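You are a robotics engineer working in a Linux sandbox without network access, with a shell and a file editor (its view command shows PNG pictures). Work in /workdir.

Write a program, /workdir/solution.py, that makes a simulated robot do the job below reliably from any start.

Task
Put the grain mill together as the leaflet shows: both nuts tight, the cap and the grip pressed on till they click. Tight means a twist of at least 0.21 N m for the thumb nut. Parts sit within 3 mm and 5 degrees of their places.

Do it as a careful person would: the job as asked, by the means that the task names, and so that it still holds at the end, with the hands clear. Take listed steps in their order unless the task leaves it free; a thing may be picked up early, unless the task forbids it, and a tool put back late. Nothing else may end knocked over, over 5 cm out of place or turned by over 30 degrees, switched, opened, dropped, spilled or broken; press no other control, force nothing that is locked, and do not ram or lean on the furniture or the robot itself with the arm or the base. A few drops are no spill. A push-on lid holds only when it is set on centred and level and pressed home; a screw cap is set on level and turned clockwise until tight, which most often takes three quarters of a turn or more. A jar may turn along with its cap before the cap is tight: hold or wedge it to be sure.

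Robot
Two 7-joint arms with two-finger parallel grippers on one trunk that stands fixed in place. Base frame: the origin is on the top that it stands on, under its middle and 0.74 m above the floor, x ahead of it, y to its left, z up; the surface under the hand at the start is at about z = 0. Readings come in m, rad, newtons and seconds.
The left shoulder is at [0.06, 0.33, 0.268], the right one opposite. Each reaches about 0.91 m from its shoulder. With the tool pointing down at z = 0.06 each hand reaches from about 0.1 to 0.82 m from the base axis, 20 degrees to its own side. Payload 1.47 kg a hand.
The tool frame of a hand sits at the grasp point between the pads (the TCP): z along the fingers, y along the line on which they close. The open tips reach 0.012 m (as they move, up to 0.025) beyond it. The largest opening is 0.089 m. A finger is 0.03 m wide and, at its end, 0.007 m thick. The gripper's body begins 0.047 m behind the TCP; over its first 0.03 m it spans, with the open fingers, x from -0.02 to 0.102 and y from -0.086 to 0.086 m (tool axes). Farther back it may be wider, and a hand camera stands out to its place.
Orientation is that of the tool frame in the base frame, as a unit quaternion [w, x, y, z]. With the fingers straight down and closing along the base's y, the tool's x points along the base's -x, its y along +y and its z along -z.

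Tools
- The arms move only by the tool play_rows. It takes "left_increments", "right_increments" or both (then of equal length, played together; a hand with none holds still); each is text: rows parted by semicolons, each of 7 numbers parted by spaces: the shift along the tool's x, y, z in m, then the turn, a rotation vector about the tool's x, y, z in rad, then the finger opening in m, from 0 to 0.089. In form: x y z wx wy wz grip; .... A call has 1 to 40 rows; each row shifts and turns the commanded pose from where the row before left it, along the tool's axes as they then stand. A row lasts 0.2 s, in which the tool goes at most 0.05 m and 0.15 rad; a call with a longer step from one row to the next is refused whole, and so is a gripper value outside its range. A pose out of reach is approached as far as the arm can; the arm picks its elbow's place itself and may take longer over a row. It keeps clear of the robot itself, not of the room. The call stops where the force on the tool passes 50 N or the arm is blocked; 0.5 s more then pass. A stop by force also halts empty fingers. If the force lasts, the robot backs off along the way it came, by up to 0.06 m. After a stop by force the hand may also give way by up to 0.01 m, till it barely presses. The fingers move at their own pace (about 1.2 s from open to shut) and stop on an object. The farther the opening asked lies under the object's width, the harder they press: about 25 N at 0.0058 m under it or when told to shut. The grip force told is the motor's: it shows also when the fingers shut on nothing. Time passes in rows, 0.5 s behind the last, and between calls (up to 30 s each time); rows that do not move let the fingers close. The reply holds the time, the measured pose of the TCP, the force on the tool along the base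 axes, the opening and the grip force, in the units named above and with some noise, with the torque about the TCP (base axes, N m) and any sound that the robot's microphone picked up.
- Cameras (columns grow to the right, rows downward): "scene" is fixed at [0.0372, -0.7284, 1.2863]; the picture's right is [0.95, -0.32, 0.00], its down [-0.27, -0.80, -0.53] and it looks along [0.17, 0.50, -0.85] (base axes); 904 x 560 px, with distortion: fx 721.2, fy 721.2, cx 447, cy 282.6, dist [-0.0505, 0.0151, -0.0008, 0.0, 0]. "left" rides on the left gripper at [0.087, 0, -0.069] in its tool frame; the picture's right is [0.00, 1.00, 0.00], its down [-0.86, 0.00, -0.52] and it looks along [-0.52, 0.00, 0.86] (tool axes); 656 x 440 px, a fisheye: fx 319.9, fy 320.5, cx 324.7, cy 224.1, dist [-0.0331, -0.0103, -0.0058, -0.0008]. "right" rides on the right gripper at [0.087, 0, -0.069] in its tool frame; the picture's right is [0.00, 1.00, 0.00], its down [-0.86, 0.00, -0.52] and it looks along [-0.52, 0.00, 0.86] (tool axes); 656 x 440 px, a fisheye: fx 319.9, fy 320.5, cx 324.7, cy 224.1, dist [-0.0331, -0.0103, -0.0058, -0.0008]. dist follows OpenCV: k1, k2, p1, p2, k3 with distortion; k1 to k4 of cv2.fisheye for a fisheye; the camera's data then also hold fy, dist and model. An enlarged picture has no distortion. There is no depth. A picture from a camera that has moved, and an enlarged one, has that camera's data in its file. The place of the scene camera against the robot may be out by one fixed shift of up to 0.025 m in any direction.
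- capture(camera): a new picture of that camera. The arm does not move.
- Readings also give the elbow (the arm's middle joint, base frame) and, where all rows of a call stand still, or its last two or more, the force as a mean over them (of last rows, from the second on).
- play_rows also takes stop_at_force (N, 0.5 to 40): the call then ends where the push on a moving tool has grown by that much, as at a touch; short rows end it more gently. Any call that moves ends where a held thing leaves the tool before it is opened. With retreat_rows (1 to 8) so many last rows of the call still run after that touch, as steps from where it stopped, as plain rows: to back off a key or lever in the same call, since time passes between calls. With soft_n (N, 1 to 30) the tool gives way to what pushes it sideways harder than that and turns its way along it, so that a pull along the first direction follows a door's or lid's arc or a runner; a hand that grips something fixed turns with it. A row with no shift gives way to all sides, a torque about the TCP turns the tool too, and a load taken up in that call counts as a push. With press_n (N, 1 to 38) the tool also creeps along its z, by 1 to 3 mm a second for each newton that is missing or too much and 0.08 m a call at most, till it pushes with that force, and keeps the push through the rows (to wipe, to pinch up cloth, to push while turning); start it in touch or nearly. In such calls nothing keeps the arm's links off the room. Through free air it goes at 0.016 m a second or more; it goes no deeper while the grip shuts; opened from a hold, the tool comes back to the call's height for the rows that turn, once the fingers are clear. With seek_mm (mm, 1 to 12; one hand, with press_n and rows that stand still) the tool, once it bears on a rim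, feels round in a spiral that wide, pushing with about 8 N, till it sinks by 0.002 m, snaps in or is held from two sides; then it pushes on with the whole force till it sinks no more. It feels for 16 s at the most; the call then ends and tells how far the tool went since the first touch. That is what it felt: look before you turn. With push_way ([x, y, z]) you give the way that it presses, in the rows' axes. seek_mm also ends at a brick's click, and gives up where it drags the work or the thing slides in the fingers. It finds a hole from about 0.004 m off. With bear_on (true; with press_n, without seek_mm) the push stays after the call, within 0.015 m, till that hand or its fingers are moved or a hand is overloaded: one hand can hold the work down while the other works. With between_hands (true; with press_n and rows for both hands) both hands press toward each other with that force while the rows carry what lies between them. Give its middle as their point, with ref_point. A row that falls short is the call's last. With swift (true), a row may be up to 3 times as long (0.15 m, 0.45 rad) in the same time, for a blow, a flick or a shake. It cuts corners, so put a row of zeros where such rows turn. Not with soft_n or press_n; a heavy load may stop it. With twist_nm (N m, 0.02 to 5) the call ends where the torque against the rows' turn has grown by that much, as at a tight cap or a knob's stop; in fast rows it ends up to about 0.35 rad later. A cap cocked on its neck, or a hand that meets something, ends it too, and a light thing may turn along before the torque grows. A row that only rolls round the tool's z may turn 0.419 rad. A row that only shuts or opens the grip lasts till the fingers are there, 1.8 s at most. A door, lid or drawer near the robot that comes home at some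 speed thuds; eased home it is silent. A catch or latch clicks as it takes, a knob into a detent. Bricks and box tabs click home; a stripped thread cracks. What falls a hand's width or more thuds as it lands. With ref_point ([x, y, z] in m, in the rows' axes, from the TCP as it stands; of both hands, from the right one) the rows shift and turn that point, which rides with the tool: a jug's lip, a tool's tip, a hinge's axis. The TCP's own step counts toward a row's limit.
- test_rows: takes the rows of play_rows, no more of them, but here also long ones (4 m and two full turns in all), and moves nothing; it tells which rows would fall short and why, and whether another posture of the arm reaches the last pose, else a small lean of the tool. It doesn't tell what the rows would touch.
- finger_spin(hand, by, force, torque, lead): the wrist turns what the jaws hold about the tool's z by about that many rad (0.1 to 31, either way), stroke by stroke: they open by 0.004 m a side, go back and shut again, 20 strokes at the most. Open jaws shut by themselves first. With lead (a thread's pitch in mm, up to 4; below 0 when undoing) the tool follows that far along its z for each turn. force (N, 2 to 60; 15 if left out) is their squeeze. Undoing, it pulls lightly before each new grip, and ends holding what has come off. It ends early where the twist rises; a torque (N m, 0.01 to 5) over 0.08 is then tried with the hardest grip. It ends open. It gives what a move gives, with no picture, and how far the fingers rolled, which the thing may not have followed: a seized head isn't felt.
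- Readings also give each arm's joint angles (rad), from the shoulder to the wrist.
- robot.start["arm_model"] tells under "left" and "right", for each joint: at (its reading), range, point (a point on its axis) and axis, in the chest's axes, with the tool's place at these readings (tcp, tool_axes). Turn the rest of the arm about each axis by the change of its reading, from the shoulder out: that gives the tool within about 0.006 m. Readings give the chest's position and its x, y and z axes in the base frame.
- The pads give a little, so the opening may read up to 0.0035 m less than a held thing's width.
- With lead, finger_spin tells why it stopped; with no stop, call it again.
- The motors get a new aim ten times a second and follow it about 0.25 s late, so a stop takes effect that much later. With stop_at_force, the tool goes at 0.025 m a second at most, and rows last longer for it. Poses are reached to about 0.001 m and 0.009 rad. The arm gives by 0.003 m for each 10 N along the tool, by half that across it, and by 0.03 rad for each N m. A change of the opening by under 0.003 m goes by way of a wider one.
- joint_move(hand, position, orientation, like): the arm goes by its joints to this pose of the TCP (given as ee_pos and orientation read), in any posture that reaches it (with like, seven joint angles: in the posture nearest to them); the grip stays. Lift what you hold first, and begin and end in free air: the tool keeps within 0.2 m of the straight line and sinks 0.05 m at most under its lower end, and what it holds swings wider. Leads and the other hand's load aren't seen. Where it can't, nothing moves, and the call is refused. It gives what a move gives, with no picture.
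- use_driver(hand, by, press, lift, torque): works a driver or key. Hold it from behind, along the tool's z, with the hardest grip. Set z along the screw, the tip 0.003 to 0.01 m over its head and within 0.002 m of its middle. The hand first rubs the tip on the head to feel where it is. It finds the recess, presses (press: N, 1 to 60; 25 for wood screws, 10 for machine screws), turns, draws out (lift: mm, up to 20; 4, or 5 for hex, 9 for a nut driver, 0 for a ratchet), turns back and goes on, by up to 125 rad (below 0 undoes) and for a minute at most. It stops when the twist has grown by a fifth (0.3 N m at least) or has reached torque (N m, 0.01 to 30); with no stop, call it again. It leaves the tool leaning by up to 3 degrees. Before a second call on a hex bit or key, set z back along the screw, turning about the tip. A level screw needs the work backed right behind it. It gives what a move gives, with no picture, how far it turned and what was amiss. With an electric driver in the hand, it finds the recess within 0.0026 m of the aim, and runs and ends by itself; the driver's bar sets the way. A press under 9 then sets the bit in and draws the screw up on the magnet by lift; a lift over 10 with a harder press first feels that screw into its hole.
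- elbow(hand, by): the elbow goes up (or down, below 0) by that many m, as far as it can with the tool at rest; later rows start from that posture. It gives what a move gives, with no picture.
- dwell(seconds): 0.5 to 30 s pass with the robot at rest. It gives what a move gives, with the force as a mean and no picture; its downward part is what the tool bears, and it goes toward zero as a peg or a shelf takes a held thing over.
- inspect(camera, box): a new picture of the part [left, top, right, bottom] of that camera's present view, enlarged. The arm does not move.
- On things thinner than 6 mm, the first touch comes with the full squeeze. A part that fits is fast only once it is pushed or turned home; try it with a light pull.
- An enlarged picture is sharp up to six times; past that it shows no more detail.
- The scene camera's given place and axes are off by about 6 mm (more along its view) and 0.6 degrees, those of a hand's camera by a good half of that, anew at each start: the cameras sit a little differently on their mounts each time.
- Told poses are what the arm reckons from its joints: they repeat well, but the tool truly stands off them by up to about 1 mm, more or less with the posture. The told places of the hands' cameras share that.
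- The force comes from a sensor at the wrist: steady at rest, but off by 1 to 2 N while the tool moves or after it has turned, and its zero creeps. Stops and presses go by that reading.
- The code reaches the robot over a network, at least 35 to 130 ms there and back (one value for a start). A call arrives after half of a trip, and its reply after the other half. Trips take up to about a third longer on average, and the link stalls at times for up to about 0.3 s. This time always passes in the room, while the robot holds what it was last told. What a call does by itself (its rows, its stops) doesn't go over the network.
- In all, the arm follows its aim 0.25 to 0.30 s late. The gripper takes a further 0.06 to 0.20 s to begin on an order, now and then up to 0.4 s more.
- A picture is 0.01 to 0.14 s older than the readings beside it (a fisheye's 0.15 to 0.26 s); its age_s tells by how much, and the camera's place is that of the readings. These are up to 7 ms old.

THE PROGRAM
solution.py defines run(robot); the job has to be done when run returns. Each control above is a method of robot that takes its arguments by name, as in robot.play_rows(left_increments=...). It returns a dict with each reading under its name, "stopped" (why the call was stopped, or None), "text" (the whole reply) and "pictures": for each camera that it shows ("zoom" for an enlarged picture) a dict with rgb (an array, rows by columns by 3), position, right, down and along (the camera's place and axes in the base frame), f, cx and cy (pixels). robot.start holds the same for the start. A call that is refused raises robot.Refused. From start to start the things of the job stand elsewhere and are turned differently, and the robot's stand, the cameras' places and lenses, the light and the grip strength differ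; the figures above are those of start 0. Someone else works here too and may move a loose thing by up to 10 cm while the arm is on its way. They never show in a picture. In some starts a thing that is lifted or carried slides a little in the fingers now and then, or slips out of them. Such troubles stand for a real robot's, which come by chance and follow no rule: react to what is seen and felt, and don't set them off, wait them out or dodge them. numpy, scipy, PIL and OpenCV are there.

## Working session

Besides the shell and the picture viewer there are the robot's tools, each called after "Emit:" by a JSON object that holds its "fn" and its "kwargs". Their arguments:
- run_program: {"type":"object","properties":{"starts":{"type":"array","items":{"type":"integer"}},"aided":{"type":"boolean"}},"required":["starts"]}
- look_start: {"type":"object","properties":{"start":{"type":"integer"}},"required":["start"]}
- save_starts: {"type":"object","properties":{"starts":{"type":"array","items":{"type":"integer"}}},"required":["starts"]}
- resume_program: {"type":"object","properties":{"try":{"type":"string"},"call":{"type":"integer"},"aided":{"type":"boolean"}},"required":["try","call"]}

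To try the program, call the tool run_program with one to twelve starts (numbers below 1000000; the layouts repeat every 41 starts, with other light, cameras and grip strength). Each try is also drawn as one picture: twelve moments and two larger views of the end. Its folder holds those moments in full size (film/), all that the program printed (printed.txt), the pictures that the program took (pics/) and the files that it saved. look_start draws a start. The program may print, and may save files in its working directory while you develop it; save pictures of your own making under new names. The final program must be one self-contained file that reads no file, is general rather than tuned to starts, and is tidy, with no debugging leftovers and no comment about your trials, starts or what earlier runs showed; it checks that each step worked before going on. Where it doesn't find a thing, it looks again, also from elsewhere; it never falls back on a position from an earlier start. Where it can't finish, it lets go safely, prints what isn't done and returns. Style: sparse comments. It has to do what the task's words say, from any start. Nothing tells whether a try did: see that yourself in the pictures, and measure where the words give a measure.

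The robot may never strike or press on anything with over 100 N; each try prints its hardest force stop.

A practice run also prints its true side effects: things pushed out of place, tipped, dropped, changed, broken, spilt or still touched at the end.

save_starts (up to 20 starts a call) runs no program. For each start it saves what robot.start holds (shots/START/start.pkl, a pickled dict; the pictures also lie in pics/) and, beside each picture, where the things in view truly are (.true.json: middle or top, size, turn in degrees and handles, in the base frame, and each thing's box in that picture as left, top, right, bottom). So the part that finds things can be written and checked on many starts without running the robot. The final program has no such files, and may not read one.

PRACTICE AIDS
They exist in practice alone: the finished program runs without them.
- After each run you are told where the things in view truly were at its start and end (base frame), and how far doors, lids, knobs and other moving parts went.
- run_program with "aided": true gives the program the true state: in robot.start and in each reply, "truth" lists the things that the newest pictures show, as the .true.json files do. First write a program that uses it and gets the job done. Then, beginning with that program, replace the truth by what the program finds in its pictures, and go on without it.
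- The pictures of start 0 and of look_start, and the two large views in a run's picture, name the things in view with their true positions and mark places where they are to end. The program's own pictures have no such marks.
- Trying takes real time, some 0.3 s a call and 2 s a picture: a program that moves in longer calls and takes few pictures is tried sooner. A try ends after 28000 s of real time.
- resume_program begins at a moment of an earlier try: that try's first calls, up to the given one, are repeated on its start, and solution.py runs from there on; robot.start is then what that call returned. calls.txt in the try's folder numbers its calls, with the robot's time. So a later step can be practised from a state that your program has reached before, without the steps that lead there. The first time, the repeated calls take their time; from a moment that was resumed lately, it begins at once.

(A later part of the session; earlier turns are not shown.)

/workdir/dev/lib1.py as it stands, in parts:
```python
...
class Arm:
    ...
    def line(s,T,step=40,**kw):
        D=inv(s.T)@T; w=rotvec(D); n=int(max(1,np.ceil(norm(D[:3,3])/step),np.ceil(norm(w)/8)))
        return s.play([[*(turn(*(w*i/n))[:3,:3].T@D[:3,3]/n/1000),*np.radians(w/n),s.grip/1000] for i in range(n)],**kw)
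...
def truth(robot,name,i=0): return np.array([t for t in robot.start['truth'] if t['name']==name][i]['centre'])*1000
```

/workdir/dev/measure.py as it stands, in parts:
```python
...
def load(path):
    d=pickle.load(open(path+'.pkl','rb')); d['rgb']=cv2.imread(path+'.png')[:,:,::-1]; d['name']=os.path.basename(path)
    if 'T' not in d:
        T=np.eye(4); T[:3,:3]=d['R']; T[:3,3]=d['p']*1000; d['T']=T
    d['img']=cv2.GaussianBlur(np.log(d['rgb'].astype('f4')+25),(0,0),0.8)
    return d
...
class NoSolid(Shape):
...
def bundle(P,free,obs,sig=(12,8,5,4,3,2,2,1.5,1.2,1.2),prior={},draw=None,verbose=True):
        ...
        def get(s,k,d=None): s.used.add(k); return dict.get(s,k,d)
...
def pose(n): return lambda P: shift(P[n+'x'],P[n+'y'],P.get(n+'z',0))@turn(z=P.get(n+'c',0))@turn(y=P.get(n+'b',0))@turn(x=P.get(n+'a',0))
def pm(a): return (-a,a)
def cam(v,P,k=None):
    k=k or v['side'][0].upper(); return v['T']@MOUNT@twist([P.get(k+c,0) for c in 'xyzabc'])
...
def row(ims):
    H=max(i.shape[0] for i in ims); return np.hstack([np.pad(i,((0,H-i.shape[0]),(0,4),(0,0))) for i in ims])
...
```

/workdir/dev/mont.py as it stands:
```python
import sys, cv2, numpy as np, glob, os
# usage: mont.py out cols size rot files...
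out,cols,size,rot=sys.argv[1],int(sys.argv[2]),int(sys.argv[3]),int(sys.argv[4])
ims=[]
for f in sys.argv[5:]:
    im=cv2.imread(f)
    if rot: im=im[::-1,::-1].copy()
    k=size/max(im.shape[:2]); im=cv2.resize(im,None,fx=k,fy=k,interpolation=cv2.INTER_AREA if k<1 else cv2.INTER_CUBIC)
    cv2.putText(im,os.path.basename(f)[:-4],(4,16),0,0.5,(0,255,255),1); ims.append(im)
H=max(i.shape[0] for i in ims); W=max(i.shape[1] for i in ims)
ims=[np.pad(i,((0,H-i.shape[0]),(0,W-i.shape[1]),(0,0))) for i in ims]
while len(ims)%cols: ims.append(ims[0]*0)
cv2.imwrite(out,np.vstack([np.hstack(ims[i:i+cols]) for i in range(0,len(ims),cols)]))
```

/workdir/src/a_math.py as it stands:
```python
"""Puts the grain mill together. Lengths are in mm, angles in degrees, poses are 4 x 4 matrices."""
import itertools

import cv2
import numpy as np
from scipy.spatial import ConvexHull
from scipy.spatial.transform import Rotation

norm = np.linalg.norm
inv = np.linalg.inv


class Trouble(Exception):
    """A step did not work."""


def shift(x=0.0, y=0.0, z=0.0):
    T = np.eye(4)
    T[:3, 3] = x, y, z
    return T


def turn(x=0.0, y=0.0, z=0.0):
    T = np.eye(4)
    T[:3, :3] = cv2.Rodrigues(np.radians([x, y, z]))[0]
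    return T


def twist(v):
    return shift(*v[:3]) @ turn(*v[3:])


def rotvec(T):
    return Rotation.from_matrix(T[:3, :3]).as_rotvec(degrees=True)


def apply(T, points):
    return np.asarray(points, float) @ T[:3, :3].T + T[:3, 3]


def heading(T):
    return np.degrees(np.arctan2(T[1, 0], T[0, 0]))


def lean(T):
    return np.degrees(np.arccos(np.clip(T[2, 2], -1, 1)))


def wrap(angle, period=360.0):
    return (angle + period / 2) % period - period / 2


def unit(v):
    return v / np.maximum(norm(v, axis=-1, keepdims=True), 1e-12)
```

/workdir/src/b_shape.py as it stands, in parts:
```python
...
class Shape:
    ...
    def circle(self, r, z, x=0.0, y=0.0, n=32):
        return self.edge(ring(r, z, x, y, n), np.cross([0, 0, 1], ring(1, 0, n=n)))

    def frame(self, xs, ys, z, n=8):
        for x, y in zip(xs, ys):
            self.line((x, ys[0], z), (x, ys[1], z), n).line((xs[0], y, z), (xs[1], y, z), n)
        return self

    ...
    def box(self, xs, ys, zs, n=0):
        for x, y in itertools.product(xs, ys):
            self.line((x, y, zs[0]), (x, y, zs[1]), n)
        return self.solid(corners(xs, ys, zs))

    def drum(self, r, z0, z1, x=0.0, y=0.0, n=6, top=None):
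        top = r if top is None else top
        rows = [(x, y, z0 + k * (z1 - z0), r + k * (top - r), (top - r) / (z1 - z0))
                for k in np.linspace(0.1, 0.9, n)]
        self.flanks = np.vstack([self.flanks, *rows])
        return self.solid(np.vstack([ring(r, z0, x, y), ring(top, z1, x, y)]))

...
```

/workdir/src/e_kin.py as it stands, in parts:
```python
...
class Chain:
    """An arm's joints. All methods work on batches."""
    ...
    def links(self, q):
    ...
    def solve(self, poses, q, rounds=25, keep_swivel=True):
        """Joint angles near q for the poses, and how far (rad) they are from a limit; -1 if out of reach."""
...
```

View /workdir/tmp/b.png

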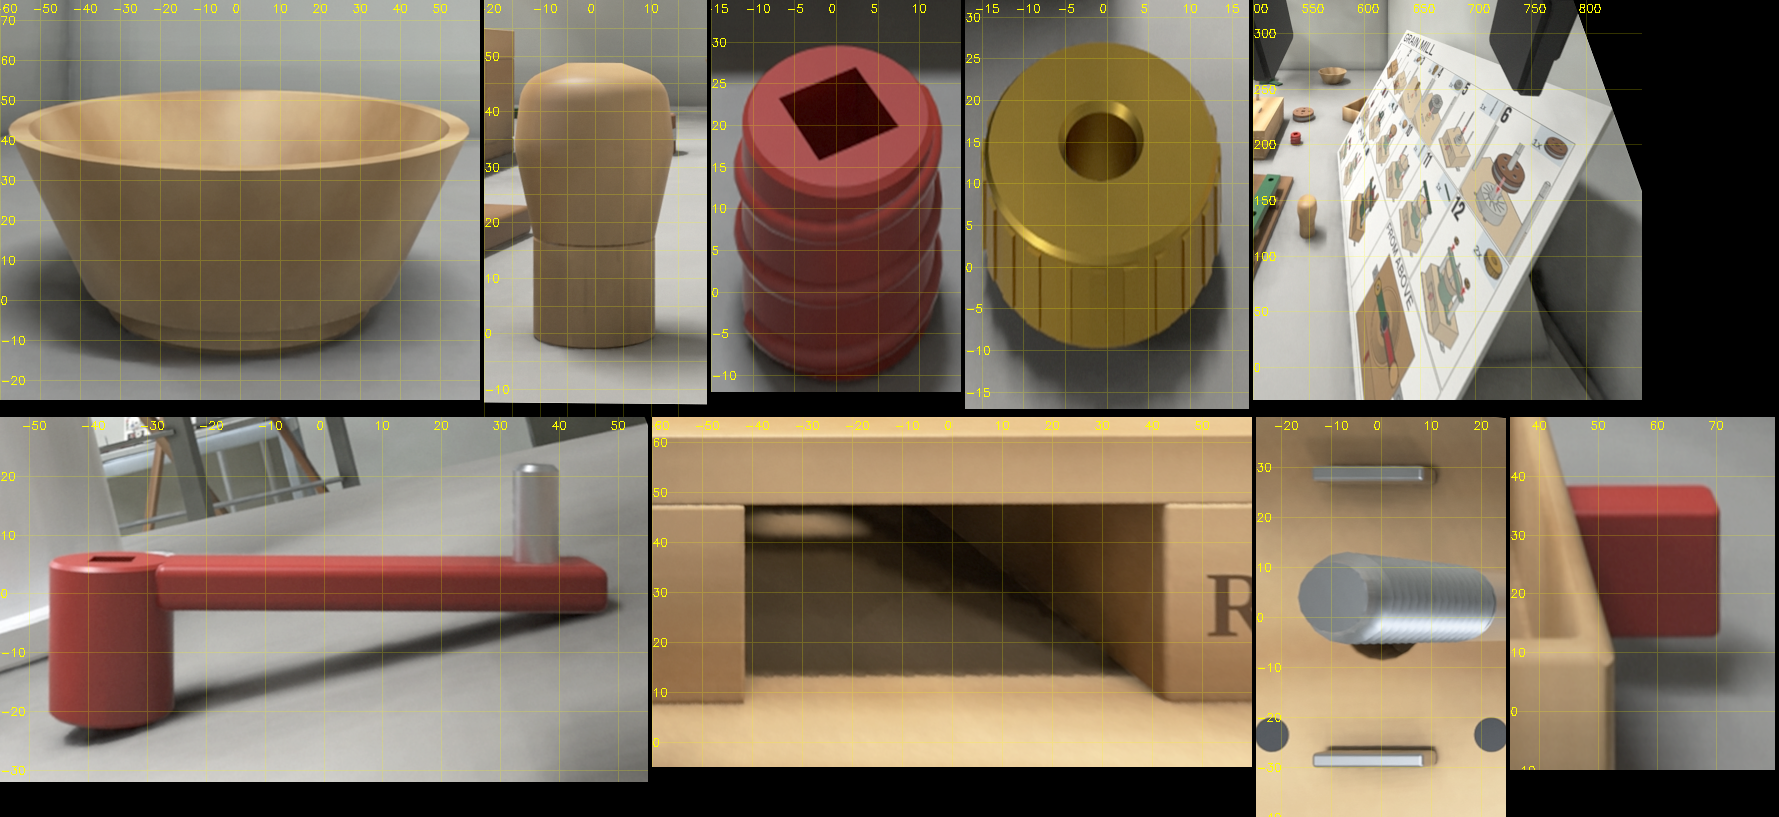

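```bash
cd /workdir; cat > tmp/m4.py <<'E'
exec(open('dev/measure.py').read()); P0=json.load(open('tmp/P.json'))
L=lambda n: load(('/workdir/runs/004_start0/s_'+n[1:]) if n[0]=='4' else '/workdir/runs/006_start0/s_'+n)
def go(fn,names,**D):
    P={k:v for k,v in P0.items() if k[0] in 'LR' and k[1]!='f'}; P.update(D); V=[L(n) for n in names]
    for v,n in zip(V,names): v['name']=n
    obs=[(v,v['side'][0].upper(),fn,pose('O')) for v in V]
    ex=[v['name']+k for v in V for k in 'xyz']; pr={k:0.4 for k in ex}; pr.update({k:2 for k in D})
    bundle(P,[k for k in D if k[0]=='O']+ex,obs,sig=(8,6,5,4),prior=pr,verbose=False)
    bundle(P,list(D)+ex,obs,sig=(4,3,3,2,2,1.5,1.5),prior=pr,verbose=False)
    print(fn.__name__,end=': '); bundle(P,list(D),obs,sig=(1.5,),prior=pr,draw=f'tmp/fit_{fn.__name__}.png')
def bush(P,S): return S.circle(P['ro'],P['h']).circle(P['r1'],P['h']).circle(P['r2'],P['h2']).drum(P['R'],12,P['h']-.6).drum(P['r'],0,12).circle(P['rb'],0)
go(bush,['4bush0','4bush1'],Ox=362.3,Oy=209.4,h=24,ro=10.4,r1=6.3,r2=5.3,h2=23,R=11,r=7.9,rb=7.7)
def bed(P,S):
    S.circle(P['hole'],P['h']).circle(P['R'],P['h'])
    for s in(1,-1): S.line((-12,s*P['w'],P['h']),(12,s*P['w'],P['h']))
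    for a in range(0,360,30):
        for s in(1,-1): S.line(*apply(turn(z=a)@shift(P['gx'],P['gy'],P['h'])@turn(z=P['ga']),[(-5,s*P['gw'],0),(5,s*P['gw'],0)]),3)
    return S
go(bed,['4bed0','4bed1','bed0','bed1'],Ox=269,Oy=247,Oc=-148,h=18,hole=11.6,R=29,w=26,gx=18.7,gy=2,ga=21,gw=.65)
def runner(P,S):
    S.frame(pm(P['sq']),pm(P['sq']),P['h']).circle(P['ro'],P['h']).drum(P['R'],0,19)
    for x,y in((1,0),(0,1),(-1,0),(0,-1)): S.circle(P['dr'],P['h'],x*P['d'],y*P['d'],12)
    return S
go(runner,['4runner0','4runner1'],Ox=475,Oy=138,Oc=87,h=20,sq=5.3,ro=28.3,R=28.7,dr=3.5,d=17)
def worm(P,S): return S.frame(pm(P['sq']),pm(P['sq']),P['h']).circle(P['ro'],P['h'])
go(worm,['4worm0','4worm1'],Ox=475,Oy=7,Oc=-63,h=22,sq=5.3,ro=11.2)
def case(P,S):
    S.circle(P['ri'],P['h']).circle(P['ro'],P['h']).drum(P['R'],0,P['h']).frame(pm(P['l']),pm(P['w']),P['e'],16)
    for s in(1,-1): S.circle(P['hole'],P['e'],s*P['d'],0,16)
    return S
go(case,['case0','case1','case2','4case2'],Ox=279,Oy=468,Oc=-35,h=54,ri=33,ro=38,R=38,l=86,w=12,e=8,hole=4.6,d=72)
def hopper(P,S): return S.circle(P['ri'],P['h']).circle(P['ro'],P['h']).drum(P['r0'],6,P['h'],top=P['r1']).drum(P['sp'],0,6).circle(P['sb'],0)
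go(hopper,['hopper0','hopper1','4hopper0','4hopper1'],Ox=547,Oy=460,h=44,ri=52,ro=56.5,r0=37,r1=56.5,sp=32.5,sb=32)
def hopin(P,S): return S.circle(52,44).circle(P['hole'],P['hz']).circle(P['fr'],P['fz'])
go(hopin,['4hopper0','4hopper1'],Ox=547,Oy=460,hole=17.5,hz=4,fr=29,fz=5)
def bridge(P,S):
    S.frame(pm(P['l']),pm(P['w']),P['h'],12).circle(P['mid'],P['h'],n=16)
    for s in(1,-1): S.circle(P['hole'],P['h'],s*P['d'],0,16)
    return S
go(bridge,['bridge0','bridge1','4rack0','4rack1'],Ox=455,Oy=-237,Oc=-96,l=86,w=12,h=32,mid=5.6,hole=4.6,d=72)
def rack(P,S): return S.frame((P['x0'],P['x1']),(P['y0'],P['y1']),8,20).circle(4.6,32,72,60).circle(4.6,32,-72,60).frame((P['bx0'],P['bx1']),(P['by0'],P['by1']),P['bz']).circle(P['pr'],P['pz'],P['px'],P['py'])
go(rack,['4rack0','4rack1','4rack2'],Ox=395.3,Oy=-230.7,Oc=-96,x0=-119,x1=119,y0=-84,y1=84,bx0=26,bx1=42,by0=-70,by1=-47,bz=26,pr=3,pz=22,px=-41,py=-59)
def pillar(P,S): return S.circle(P['ro'],P['h']).circle(P['r1'],P['h']).circle(P['r2'],P['h2']).drum(P['R'],8,97,n=12)
go(pillar,['pillar0','pillar1','4rack0'],Ox=388,Oy=-305,h=98,ro=8.4,r1=5.6,r2=4.5,h2=97,R=9)
def spindle(P,S):
    return S.circle(P['rt'],P['h']).drum(P['r3'],160,168).box(pm(P['s2']),pm(P['s2']),(131,157),8).drum(P['r2'],84,129,n=10).box(pm(P['s1']),pm(P['s1']),(41,80),8).circle(P['rc'],P['hc'])
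go(spindle,['spindle0','spindle1','spindle2','4sptop1','4sptop2','4spindle0'],Ox=405,Oy=-146,Oc=-96,h=169,rt=2.2,r3=3,s2=3.5,r2=5,s1=5,rc=9.5,hc=40)
def crank(P,S):
    S.frame(pm(P['sq']),pm(P['sq']),0).circle(P['ro'],0).drum(P['R'],-26,-.6).drum(P['pr'],0,17,P['px']).circle(P['pt'],P['ph'],P['px']).circle(P['R']-.5,-P['hh'])
    for s in(1,-1): S.line((10,s*P['w'],-.5),(85,s*P['w'],-.5)).line((10,s*P['w'],-P['t']),(85,s*P['w'],-P['t']))
    return S.line((P['e'],-7,-.5),(P['e'],7,-.5)).box((0,P['e']),pm(P['w']),(-P['t'],-.5))
go(crank,['4crank0','4crank1','4crank2','crank0'],Ox=169.6,Oy=-223,Oz=28,Oc=-20,Ob=14,sq=3.8,ro=10.5,R=11,pr=4,px=75,pt=3.2,ph=18,hh=26,w=7.7,t=7.5,e=85.5)
def nut(P,S): return S.circle(P['ro'],P['h']).circle(P['r1'],P['h']).circle(P['r2'],P['h2']).drum(P['R'],0,14)
go(nut,['4nut0','4nut1'],Ox=77,Oy=-45,h=15,ro=13.2,r1=5,r2=4.2,h2=14.2,R=14)
def cap(P,S): return S.drum(P['R'],0,14).circle(P['r'],P['h']).circle(P['rb'],0)
go(cap,['4cap0','4cap1'],Ox=388,Oy=-424.5,R=11,r=10.7,h=15,rb=11)
def drawer(P,S): return S.frame(pm(P['w']),pm(P['l']),P['h'],12).frame(pm(P['wi']),pm(P['li']),P['h'],12).frame(pm(P['wb']),pm(P['lb']),0,12).box(pm(P['w']),pm(P['l']),(0,P['h'])).frame(pm(P['t']),(-P['e'],-P['l']),P['th'])
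go(drawer,['4drawer0','4drawer1','4drawer2'],Ox=650.6,Oy=144,Oc=140,w=40.5,l=57.5,h=36.5,wi=36,li=53,wb=40.5,lb=57.5,t=4,e=83,th=34)
E
python3 tmp/m4.py
```

```text
bush: Ox=361.97 Oy=209.46 h=23.76 ro=10.52 r1=6.25 r2=5.30 h2=22.87 R=10.91 r=7.91 rb=7.88
4bush0 w0.92 rms0.42 | 4bush1 w0.79 rms0.78
bed: Ox=268.71 Oy=247.03 Oc=-147.87 h=17.89 hole=11.61 R=28.94 w=26.01 gx=18.66 gy=2.08 ga=22.03 gw=0.67
4bed0 w0.85 rms0.32 | 4bed1 w0.82 rms0.45 | bed0 w0.81 rms0.35 | bed1 w0.78 rms0.38
runner: Ox=474.93 Oy=137.90 Oc=87.24 h=20.06 sq=5.28 ro=28.18 R=28.93 dr=3.43 d=16.94
4runner0 w0.85 rms0.31 | 4runner1 w0.88 rms0.46
worm: Ox=474.42 Oy=7.12 Oc=-62.90 h=22.01 sq=5.24 ro=10.91
4worm0 w0.47 rms0.89 | 4worm1 w0.89 rms0.60
case: Ox=279.18 Oy=468.23 Oc=-34.68 h=54.05 ri=32.81 ro=37.94 R=37.75 l=85.84 w=11.95 e=8.09 hole=4.66 d=71.94
case0 w0.82 rms0.54 | case1 w0.80 rms0.58 | case2 w0.81 rms0.73 | 4case2 w0.80 rms0.77
hopper: Ox=547.12 Oy=460.06 h=44.28 ri=51.65 ro=56.29 r0=37.98 r1=56.15 sp=32.50 sb=32.60
hopper0 w0.81 rms0.59 | hopper1 w0.74 rms0.51 | 4hopper0 w0.84 rms0.23 | 4hopper1 w0.82 rms0.24
hopin: Ox=547.24 Oy=459.55 hole=18.16 hz=-2.37 fr=29.25 fz=5.73
4hopper0 w0.79 rms0.38 | 4hopper1 w0.73 rms0.54
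bridge: Ox=455.55 Oy=-236.51 Oc=-96.03 l=85.76 w=11.88 h=32.02 mid=5.63 hole=4.54 d=71.87
bridge0 w0.94 rms0.21 | bridge1 w0.87 rms0.41 | 4rack0 w0.94 rms0.27 | 4rack1 w0.84 rms0.61
rack: Ox=395.57 Oy=-230.25 Oc=-96.06 x0=-119.06 x1=119.16 y0=-84.24 y1=84.83 bx0=27.38 bx1=42.51 by0=-70.79 by1=-48.05 bz=25.80 pr=2.78 pz=23.44 px=-40.57 py=-59.23
4rack0 w0.89 rms0.54 | 4rack1 w0.78 rms0.60 | 4rack2 w0.86 rms0.50
pillar: Ox=387.68 Oy=-304.57 h=98.11 ro=8.58 r1=5.63 r2=4.39 h2=96.80 R=8.98
pillar0 w0.71 rms0.59 | pillar1 w0.78 rms0.60 | 4rack0 w0.85 rms0.59
spindle: Ox=404.75 Oy=-145.54 Oc=-95.47 h=168.95 rt=2.23 r3=2.97 s2=3.53 r2=4.97 s1=5.01 rc=9.33 hc=40.36
spindle0 w0.81 rms0.45 | spindle1 w0.78 rms0.72 | spindle2 w0.90 rms0.50 | 4sptop1 w0.72 rms0.68 | 4sptop2 w0.71 rms0.46 | 4spindle0 w0.77 rms0.68
crank: Ox=169.95 Oy=-223.32 Oz=28.03 Oc=-19.74 Ob=13.86 sq=3.73 ro=10.74 R=10.98 pr=4.01 px=74.97 pt=3.10 ph=17.46 hh=26.29 w=7.78 t=7.04 e=85.38
4crank0 w0.76 rms0.77 | 4crank1 w0.71 rms0.89 | 4crank2 w0.72 rms0.84 | crank0 w0.67 rms0.93
nut: Ox=76.27 Oy=-45.37 h=14.88 ro=13.40 r1=5.06 r2=4.36 h2=14.00 R=14.16
4nut0 w0.96 rms0.38 | 4nut1 w0.77 rms0.72
cap: Ox=388.32 Oy=-424.47 R=10.91 r=10.77 h=14.67 rb=10.90
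4cap0 w0.93 rms0.36 | 4cap1 w0.67 rms0.82
drawer: Ox=650.79 Oy=144.35 Oc=139.64 w=40.04 l=57.71 h=36.26 wi=35.74 li=53.11 wb=40.01 lb=57.51 t=3.86 e=83.57 th=33.56
4drawer0 w0.75 rms0.63 | 4drawer1 w0.68 rms0.48 | 4drawer2 w0.82 rms0.42
```

```bash
cd /workdir; cat > tmp/c.py <<'E'
exec(open('dev/measure.py').read()); exec(open('src/e_kin.py').read())
def pr(pic,P):
    R=np.array([pic['right'],pic['down'],pic['along']]); v=(P-pic['position']*1000)@R.T
    x,y=v[...,0]/v[...,2],v[...,1]/v[...,2]; r2=x*x+y*y; k=pic['dist']; s=1+k[0]*r2+k[1]*r2*r2
    return np.c_[x*s*pic['f']+pic['cx'],y*s*pic['fy']+pic['cy']],pic['f']/v[...,2]
# link, x,y,z in the zero posture from the shoulder, r (right arm)
B=np.array([(0,0,0,0,58),(1,0,65,0,58),(1,0,60,80,55),(1,0,15,150,55),(2,0,0,205,52),(2,30,45,255,52),(2,52,55,293,52),(3,52,0,293,52),(3,10,0,335,50),(3,-25,0,390,48),(3,-25,0,450,46),(4,-25,25,510,48),(4,-25,60,570,42),(4,-25,60,635,48),(5,-25,0,635,48),(5,-101,0,625,48),(5,-101,0,690,45)],float)
ims=[]
for s,box in((8,(0,60,904,540)),(9,(100,0,904,480))):
    d=pickle.load(open(f'shots/{s}/start.pkl','rb')); pic=d['pictures']['scene']; im=pic['rgb'][:,:,::-1].copy()
    for k,sg in(('left',-1),('right',1)):
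        c=Chain(d,k); Z=c.links(np.zeros(7))[0]; Lk=c.links(d[k+'_joint angles'])[0]
        for l,x,y,z,r in B:
            p=apply(Lk[int(l)]@inv(Z[int(l)]),c.shoulder+[x,y*sg,z]); uv,sc=pr(pic,p[None]); cv2.circle(im,tuple(uv[0].astype(int)),int(r*sc[0]),[(0,0,255),(0,160,0),(255,0,0)][int(l)%3],1,cv2.LINE_AA)
    ims.append(im[box[1]:box[3],box[0]:box[2]])
cv2.imwrite('tmp/a.png',row(ims))
E
python3 tmp/c.py
```

```text
(no output)
```

View /workdir/tmp/a.png

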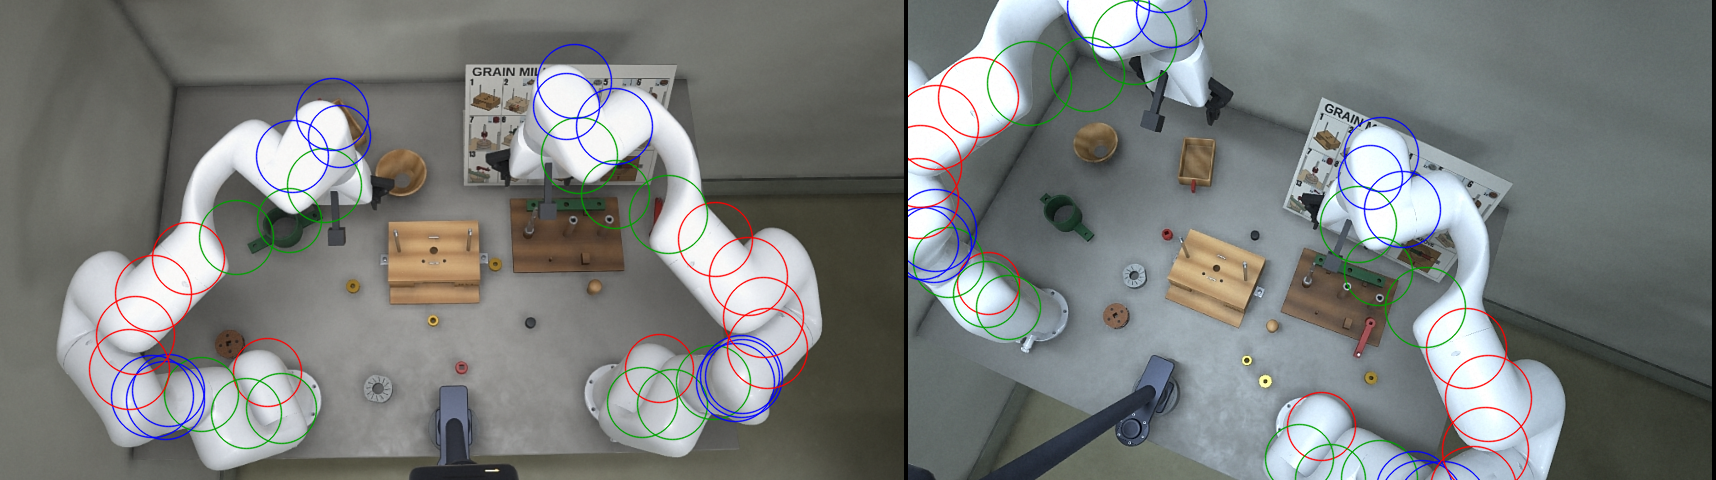

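```bash
cd /workdir; python3 - <<'E'
s=open('tmp/c.py').read(); i=s.index('B=np.array'); j=s.index('\n',i)
s=s[:i]+"B=np.array([(0,0,0,0,58),(1,0,72,0,58),(1,0,72,80,55),(1,0,20,150,55),(2,0,0,215,52),(2,52,0,293,52),(3,52,-72,293,52),(3,10,-72,340,50),(3,-25,-55,390,48),(3,-25,0,395,50),(3,-25,0,465,48),(4,-25,-30,530,38),(4,-25,-58,580,36),(4,-25,-52,635,46),(5,-25,10,635,50),(5,-101,0,625,48),(5,-101,0,690,45)],float)"+s[j:]
exec(s)
E
cat > tmp/col.py <<'E'
exec(open('dev/measure.py').read()); sys.path.insert(0,'tmp'); from tr import truth
import collections
def pj(pic,P):
    R=np.array([pic['right'],pic['down'],pic['along']]); v=(P-pic['position']*1000)@R.T
    if pic.get('model')=='fisheye':
        r=np.hypot(v[...,0],v[...,1]); th=np.arctan2(r,v[...,2]); k=pic['dist']
        s=th*(1+sum(k[i]*th**(2*i+2) for i in range(4)))/r; ok=th<1.0
        x,y=v[...,0]*s,v[...,1]*s
    else:
        x,y=v[...,0]/v[...,2],v[...,1]/v[...,2]; r2=x*x+y*y; k=pic['dist']; s=1+k[0]*r2+k[1]*r2*r2; x=x*s;y=y*s; ok=(v[...,2]>0)&(r2<2.5)
    return np.where(ok,x*pic['f']+pic['cx'],-9).astype('f4'),(y*pic['fy']+pic['cy']).astype('f4')
pts={'meal drawer':(0,10,20),'bearing bush':(8,0,20),'runner stone':(12,12,20),'feed worm':(8,0,18),'stone case':(55,0,5),'grain hopper':(40,0,30),'bridge bar':(30,0,30),'crank':(0,0,17),'thumb nut':(9,0,13),'spindle cap':(0,0,12),'crank grip':(0,0,40),'bed stone':(20,0,18),'pillar':(30,-30,8)}
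D=collections.defaultdict(list)
for s in range(20):
    d=pickle.load(open(f'shots/{s}/start.pkl','rb')); o=[]
    for k in('left','right'):
        pic=d['pictures'][k]; lg=np.log(cv2.blur(pic['rgb'],(3,3))+8.); top=lg[:240,100:560].reshape(-1,3); g=np.median(top-top.mean(1,keepdims=True),0); lv=np.median(top.mean(1)); o+=[g,round(np.exp(lv))]
        for t in truth(s):
            if t['name'] in pts:
                u,v=pj(pic,apply(shift(*np.array(t['centre'][:2])*1000)@turn(z=t['yaw']),pts[t['name']]))
                if 5<u<650 and 5<v<255: c=lg[int(v+.5),int(u+.5)]-g; D[t['name']].append((c[0]-c[1],c[1]-c[2],c.mean()-lv))
    if s<6: print(s,*o)
    # walls and mill from the scene picture
    pic=d['pictures']['scene']; xs=np.arange(0,1000,2.); ys=np.arange(-400,900,2.); X,Y=np.meshgrid(xs,ys,indexing='ij')
    im=np.log(cv2.remap(pic['rgb'],*pj(pic,np.dstack([X,Y,X*0])),cv2.INTER_LINEAR).mean(2)+10)
    ry=np.clip(np.minimum(np.roll(im,6,1),np.roll(im,-6,1))-im,0,.15)[50:330].mean(0); rx=np.clip(np.minimum(np.roll(im,6,0),np.roll(im,-6,0))-im,0,.15)[:,200:450].mean(1)
    wy=ys[400+ry[400:].argmax()]; wx=xs[280+rx[280:].argmax()]
    best=(0,)
    for k in('scene','left','right'):
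        pic=d['pictures'][k]; im=np.log(cv2.remap(pic['rgb'],*pj(pic,np.dstack([X,Y,X*0+62])),cv2.INTER_LINEAR).astype('f4')+10)
        gx=(np.gradient(im,axis=0)**2).sum(2); gy=(np.gradient(im,axis=1)**2).sum(2); f=cv2.GaussianBlur((gx-gy)/(gx+gy+.01),(0,0),1)
        T=np.zeros((67,97),'f4'); T[[1,65],1:-1]=1; T[1:-1,[1,95]]=-1; sc=cv2.filter2D(f,-1,T)/320+cv2.blur((im[...,0]-im[...,2]>.4).astype('f4'),(95,65))
        i=np.unravel_index(sc.argmax(),sc.shape); best=max(best,(sc.max(),xs[i[0]],ys[i[1]]))
    D['w'].append(f"{s}: mill {best[1]:.0f},{best[2]:.0f} wall +{wx-best[1]:.0f},+{wy-best[2]:.0f}")
print('; '.join(D.pop('w')))
for n,l in D.items(): print(n,len(l),*np.percentile(l,[10,50,90],axis=0).T)
E
python3 tmp/col.py
```

```text
0 [ 0.    0.01 -0.01] 132 [ 0.02  0.01 -0.03] 164
1 [-0.05 -0.    0.05] 140 [-0.02 -0.01  0.03] 150
2 [ 0.01 -0.   -0.01] 157 [ 0.   -0.01  0.01] 155
3 [ 0.02  0.01 -0.02] 130 [ 0.04  0.01 -0.05] 137
4 [ 0.06  0.   -0.07] 167 [ 0.05  0.02 -0.07] 148
5 [-0.05  0.02  0.03] 147 [-0.1   0.02  0.08] 160
0: mill 356,32 wall +426,+634; 1: mill 254,-4 wall +426,+584; 2: mill 362,-140 wall +456,+736; 3: mill 200,78 wall +428,+604; 4: mill 360,42 wall +412,+558; 5: mill 344,-90 wall +614,+602; 6: mill 252,-50 wall +436,+606; 7: mill 314,92 wall +442,+550; 8: mill 336,54 wall +432,+604; 9: mill 346,-258 wall +390,+858; 10: mill 306,-118 wall +458,+650; 11: mill 306,-112 wall +402,+572; 12: mill 254,-72 wall +444,+596; 13: mill 304,-102 wall +434,+620; 14: mill 358,-30 wall +434,+602; 15: mill 296,88 wall +430,+600; 16: mill 338,28 wall +428,+620; 17: mill 356,30 wall +412,+616; 18: mill 358,136 wall +416,+394; 19: mill 308,-114 wall +432,+590
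bearing bush 31 [0.04 0.17 0.24] [0.1  0.53 0.85] [-0.99 -0.42  0.06]
runner stone 17 [0.27 0.31 0.32] [0.19 0.21 0.23] [-0.56 -0.36 -0.2 ]
feed worm 33 [0.22 0.71 1.04] [-0.02  0.03  0.07] [-0.91 -0.49  0.03]
stone case 27 [-0.53 -0.43 -0.28] [0.19 0.25 0.3 ] [-1.24 -0.84 -0.58]
grain hopper 30 [0.2  0.22 0.25] [0.27 0.34 0.37] [-0.68 -0.39 -0.17]
bridge bar 40 [-0.54 -0.47 -0.4 ] [0.23 0.28 0.31] [-1.07 -0.74 -0.49]
pillar 73 [0.2  0.25 0.28] [0.16 0.25 0.31] [-0.56 -0.44 -0.22]
crank grip 23 [0.17 0.2  0.23] [0.25 0.28 0.31] [-0.2   0.07  0.26]
bed stone 21 [-0.03 -0.03 -0.02] [-0.04 -0.03 -0.03] [-0.    0.16  0.27]
crank 20 [0.45 0.84 1.02] [-0.02  0.01  0.1 ] [-0.72 -0.46 -0.11]
spindle cap 22 [-0.06 -0.05 -0.03] [-0.08 -0.07 -0.05] [-1.02 -0.71 -0.38]
meal drawer 29 [0.2  0.23 0.26] [0.26 0.3  0.36] [-0.5 -0.1  0.1]
thumb nut 48 [0.03 0.2  0.24] [0.27 0.69 0.91] [-0.75 -0.41  0.16]
```

View /workdir/tmp/a.png

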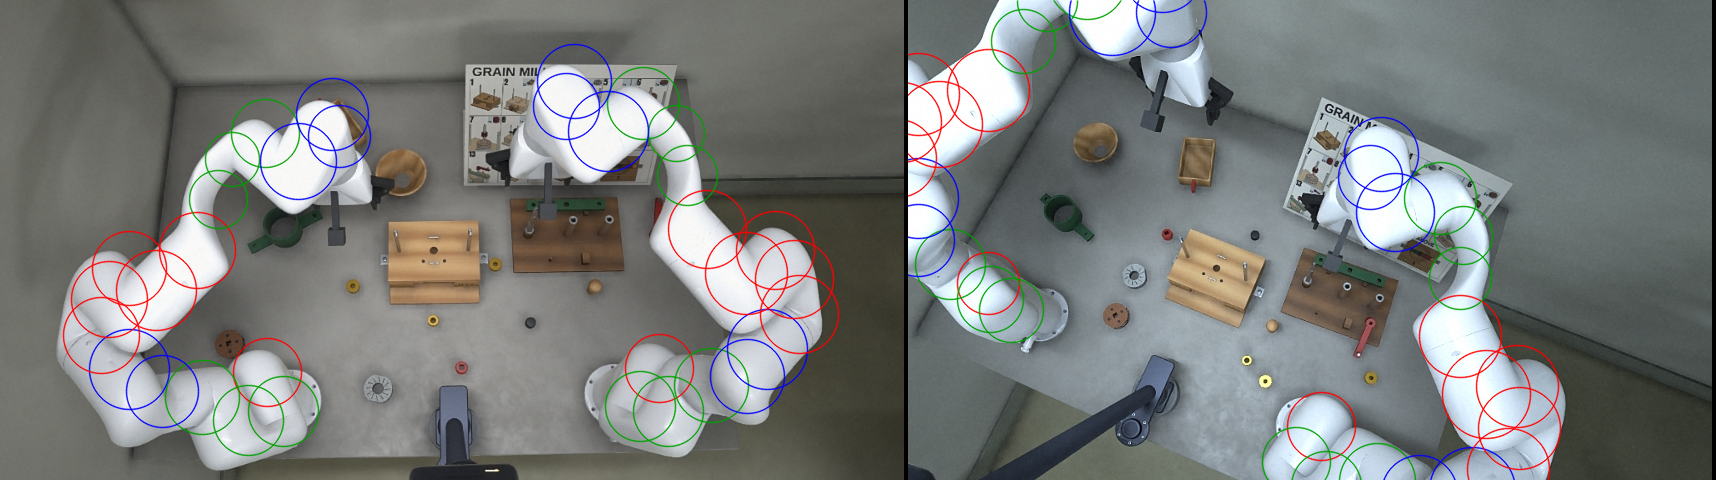

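```bash
cd /workdir; cat > tmp/m3.py <<'E'
exec(open('dev/measure.py').read()); P=json.load(open('tmp/P.json'))
L=lambda n: load('/workdir/runs/005_start0/s_'+n)
def tri(obs):
    A=np.zeros((3,3));b=np.zeros(3)
    for n,u,w in obs:
        v=L(n);C=cam(v,P); d=unit(C[:3,:3]@[(u*1.64-v['cx'])/v['f'],(w*1.64-v['cy'])/v['f'],1]); M=np.eye(3)-np.outer(d,d); A+=M; b+=M@C[:3,3]
    return np.linalg.solve(A,b)
def onz(n,u,w,z,ax=2):
    v=L(n);C=cam(v,P); d=unit(C[:3,:3]@[(u*1.64-v['cx'])/v['f'],(w*1.64-v['cy'])/v['f'],1]); return C[:3,3]+d*(z-C[ax,3])/d[ax]
print('plate corners',tri([('pole0',234,166),('pole1',277,194)]),tri([('pole0',164,166),('pole1',227,162)]))
print('foot front',onz('pole0',198,99,0),onz('pole1',195,99,0),'sides',onz('pole0',146,155,-15,0),onz('pole0',249,155,-15,0))
print('pole',onz('pole0',177,395,-15,0),onz('pole0',216,395,-15,0),onz('pole1',157,395,0,1),onz('pole1',195,215,0,1))
E
python3 tmp/m3.py; cd runs/005_start0; python3 ../../dev/mont.py ../../tmp/a.png 2 500 0 s_polew0.png s_polew1.png
```

```text
plate corners [ 65.89 -28.94  98.41] [59.01 25.27 92.9 ]
foot front [49.65 -1.46  0.  ] [33.66 35.89  0.  ] sides [-15.    52.45   9.5 ] [-15.   -54.38   9.05]
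pole [-15.    12.27 244.97] [-15.   -15.09 244.89] [-39.67   0.   241.48] [-1.7   0.   97.67]
```

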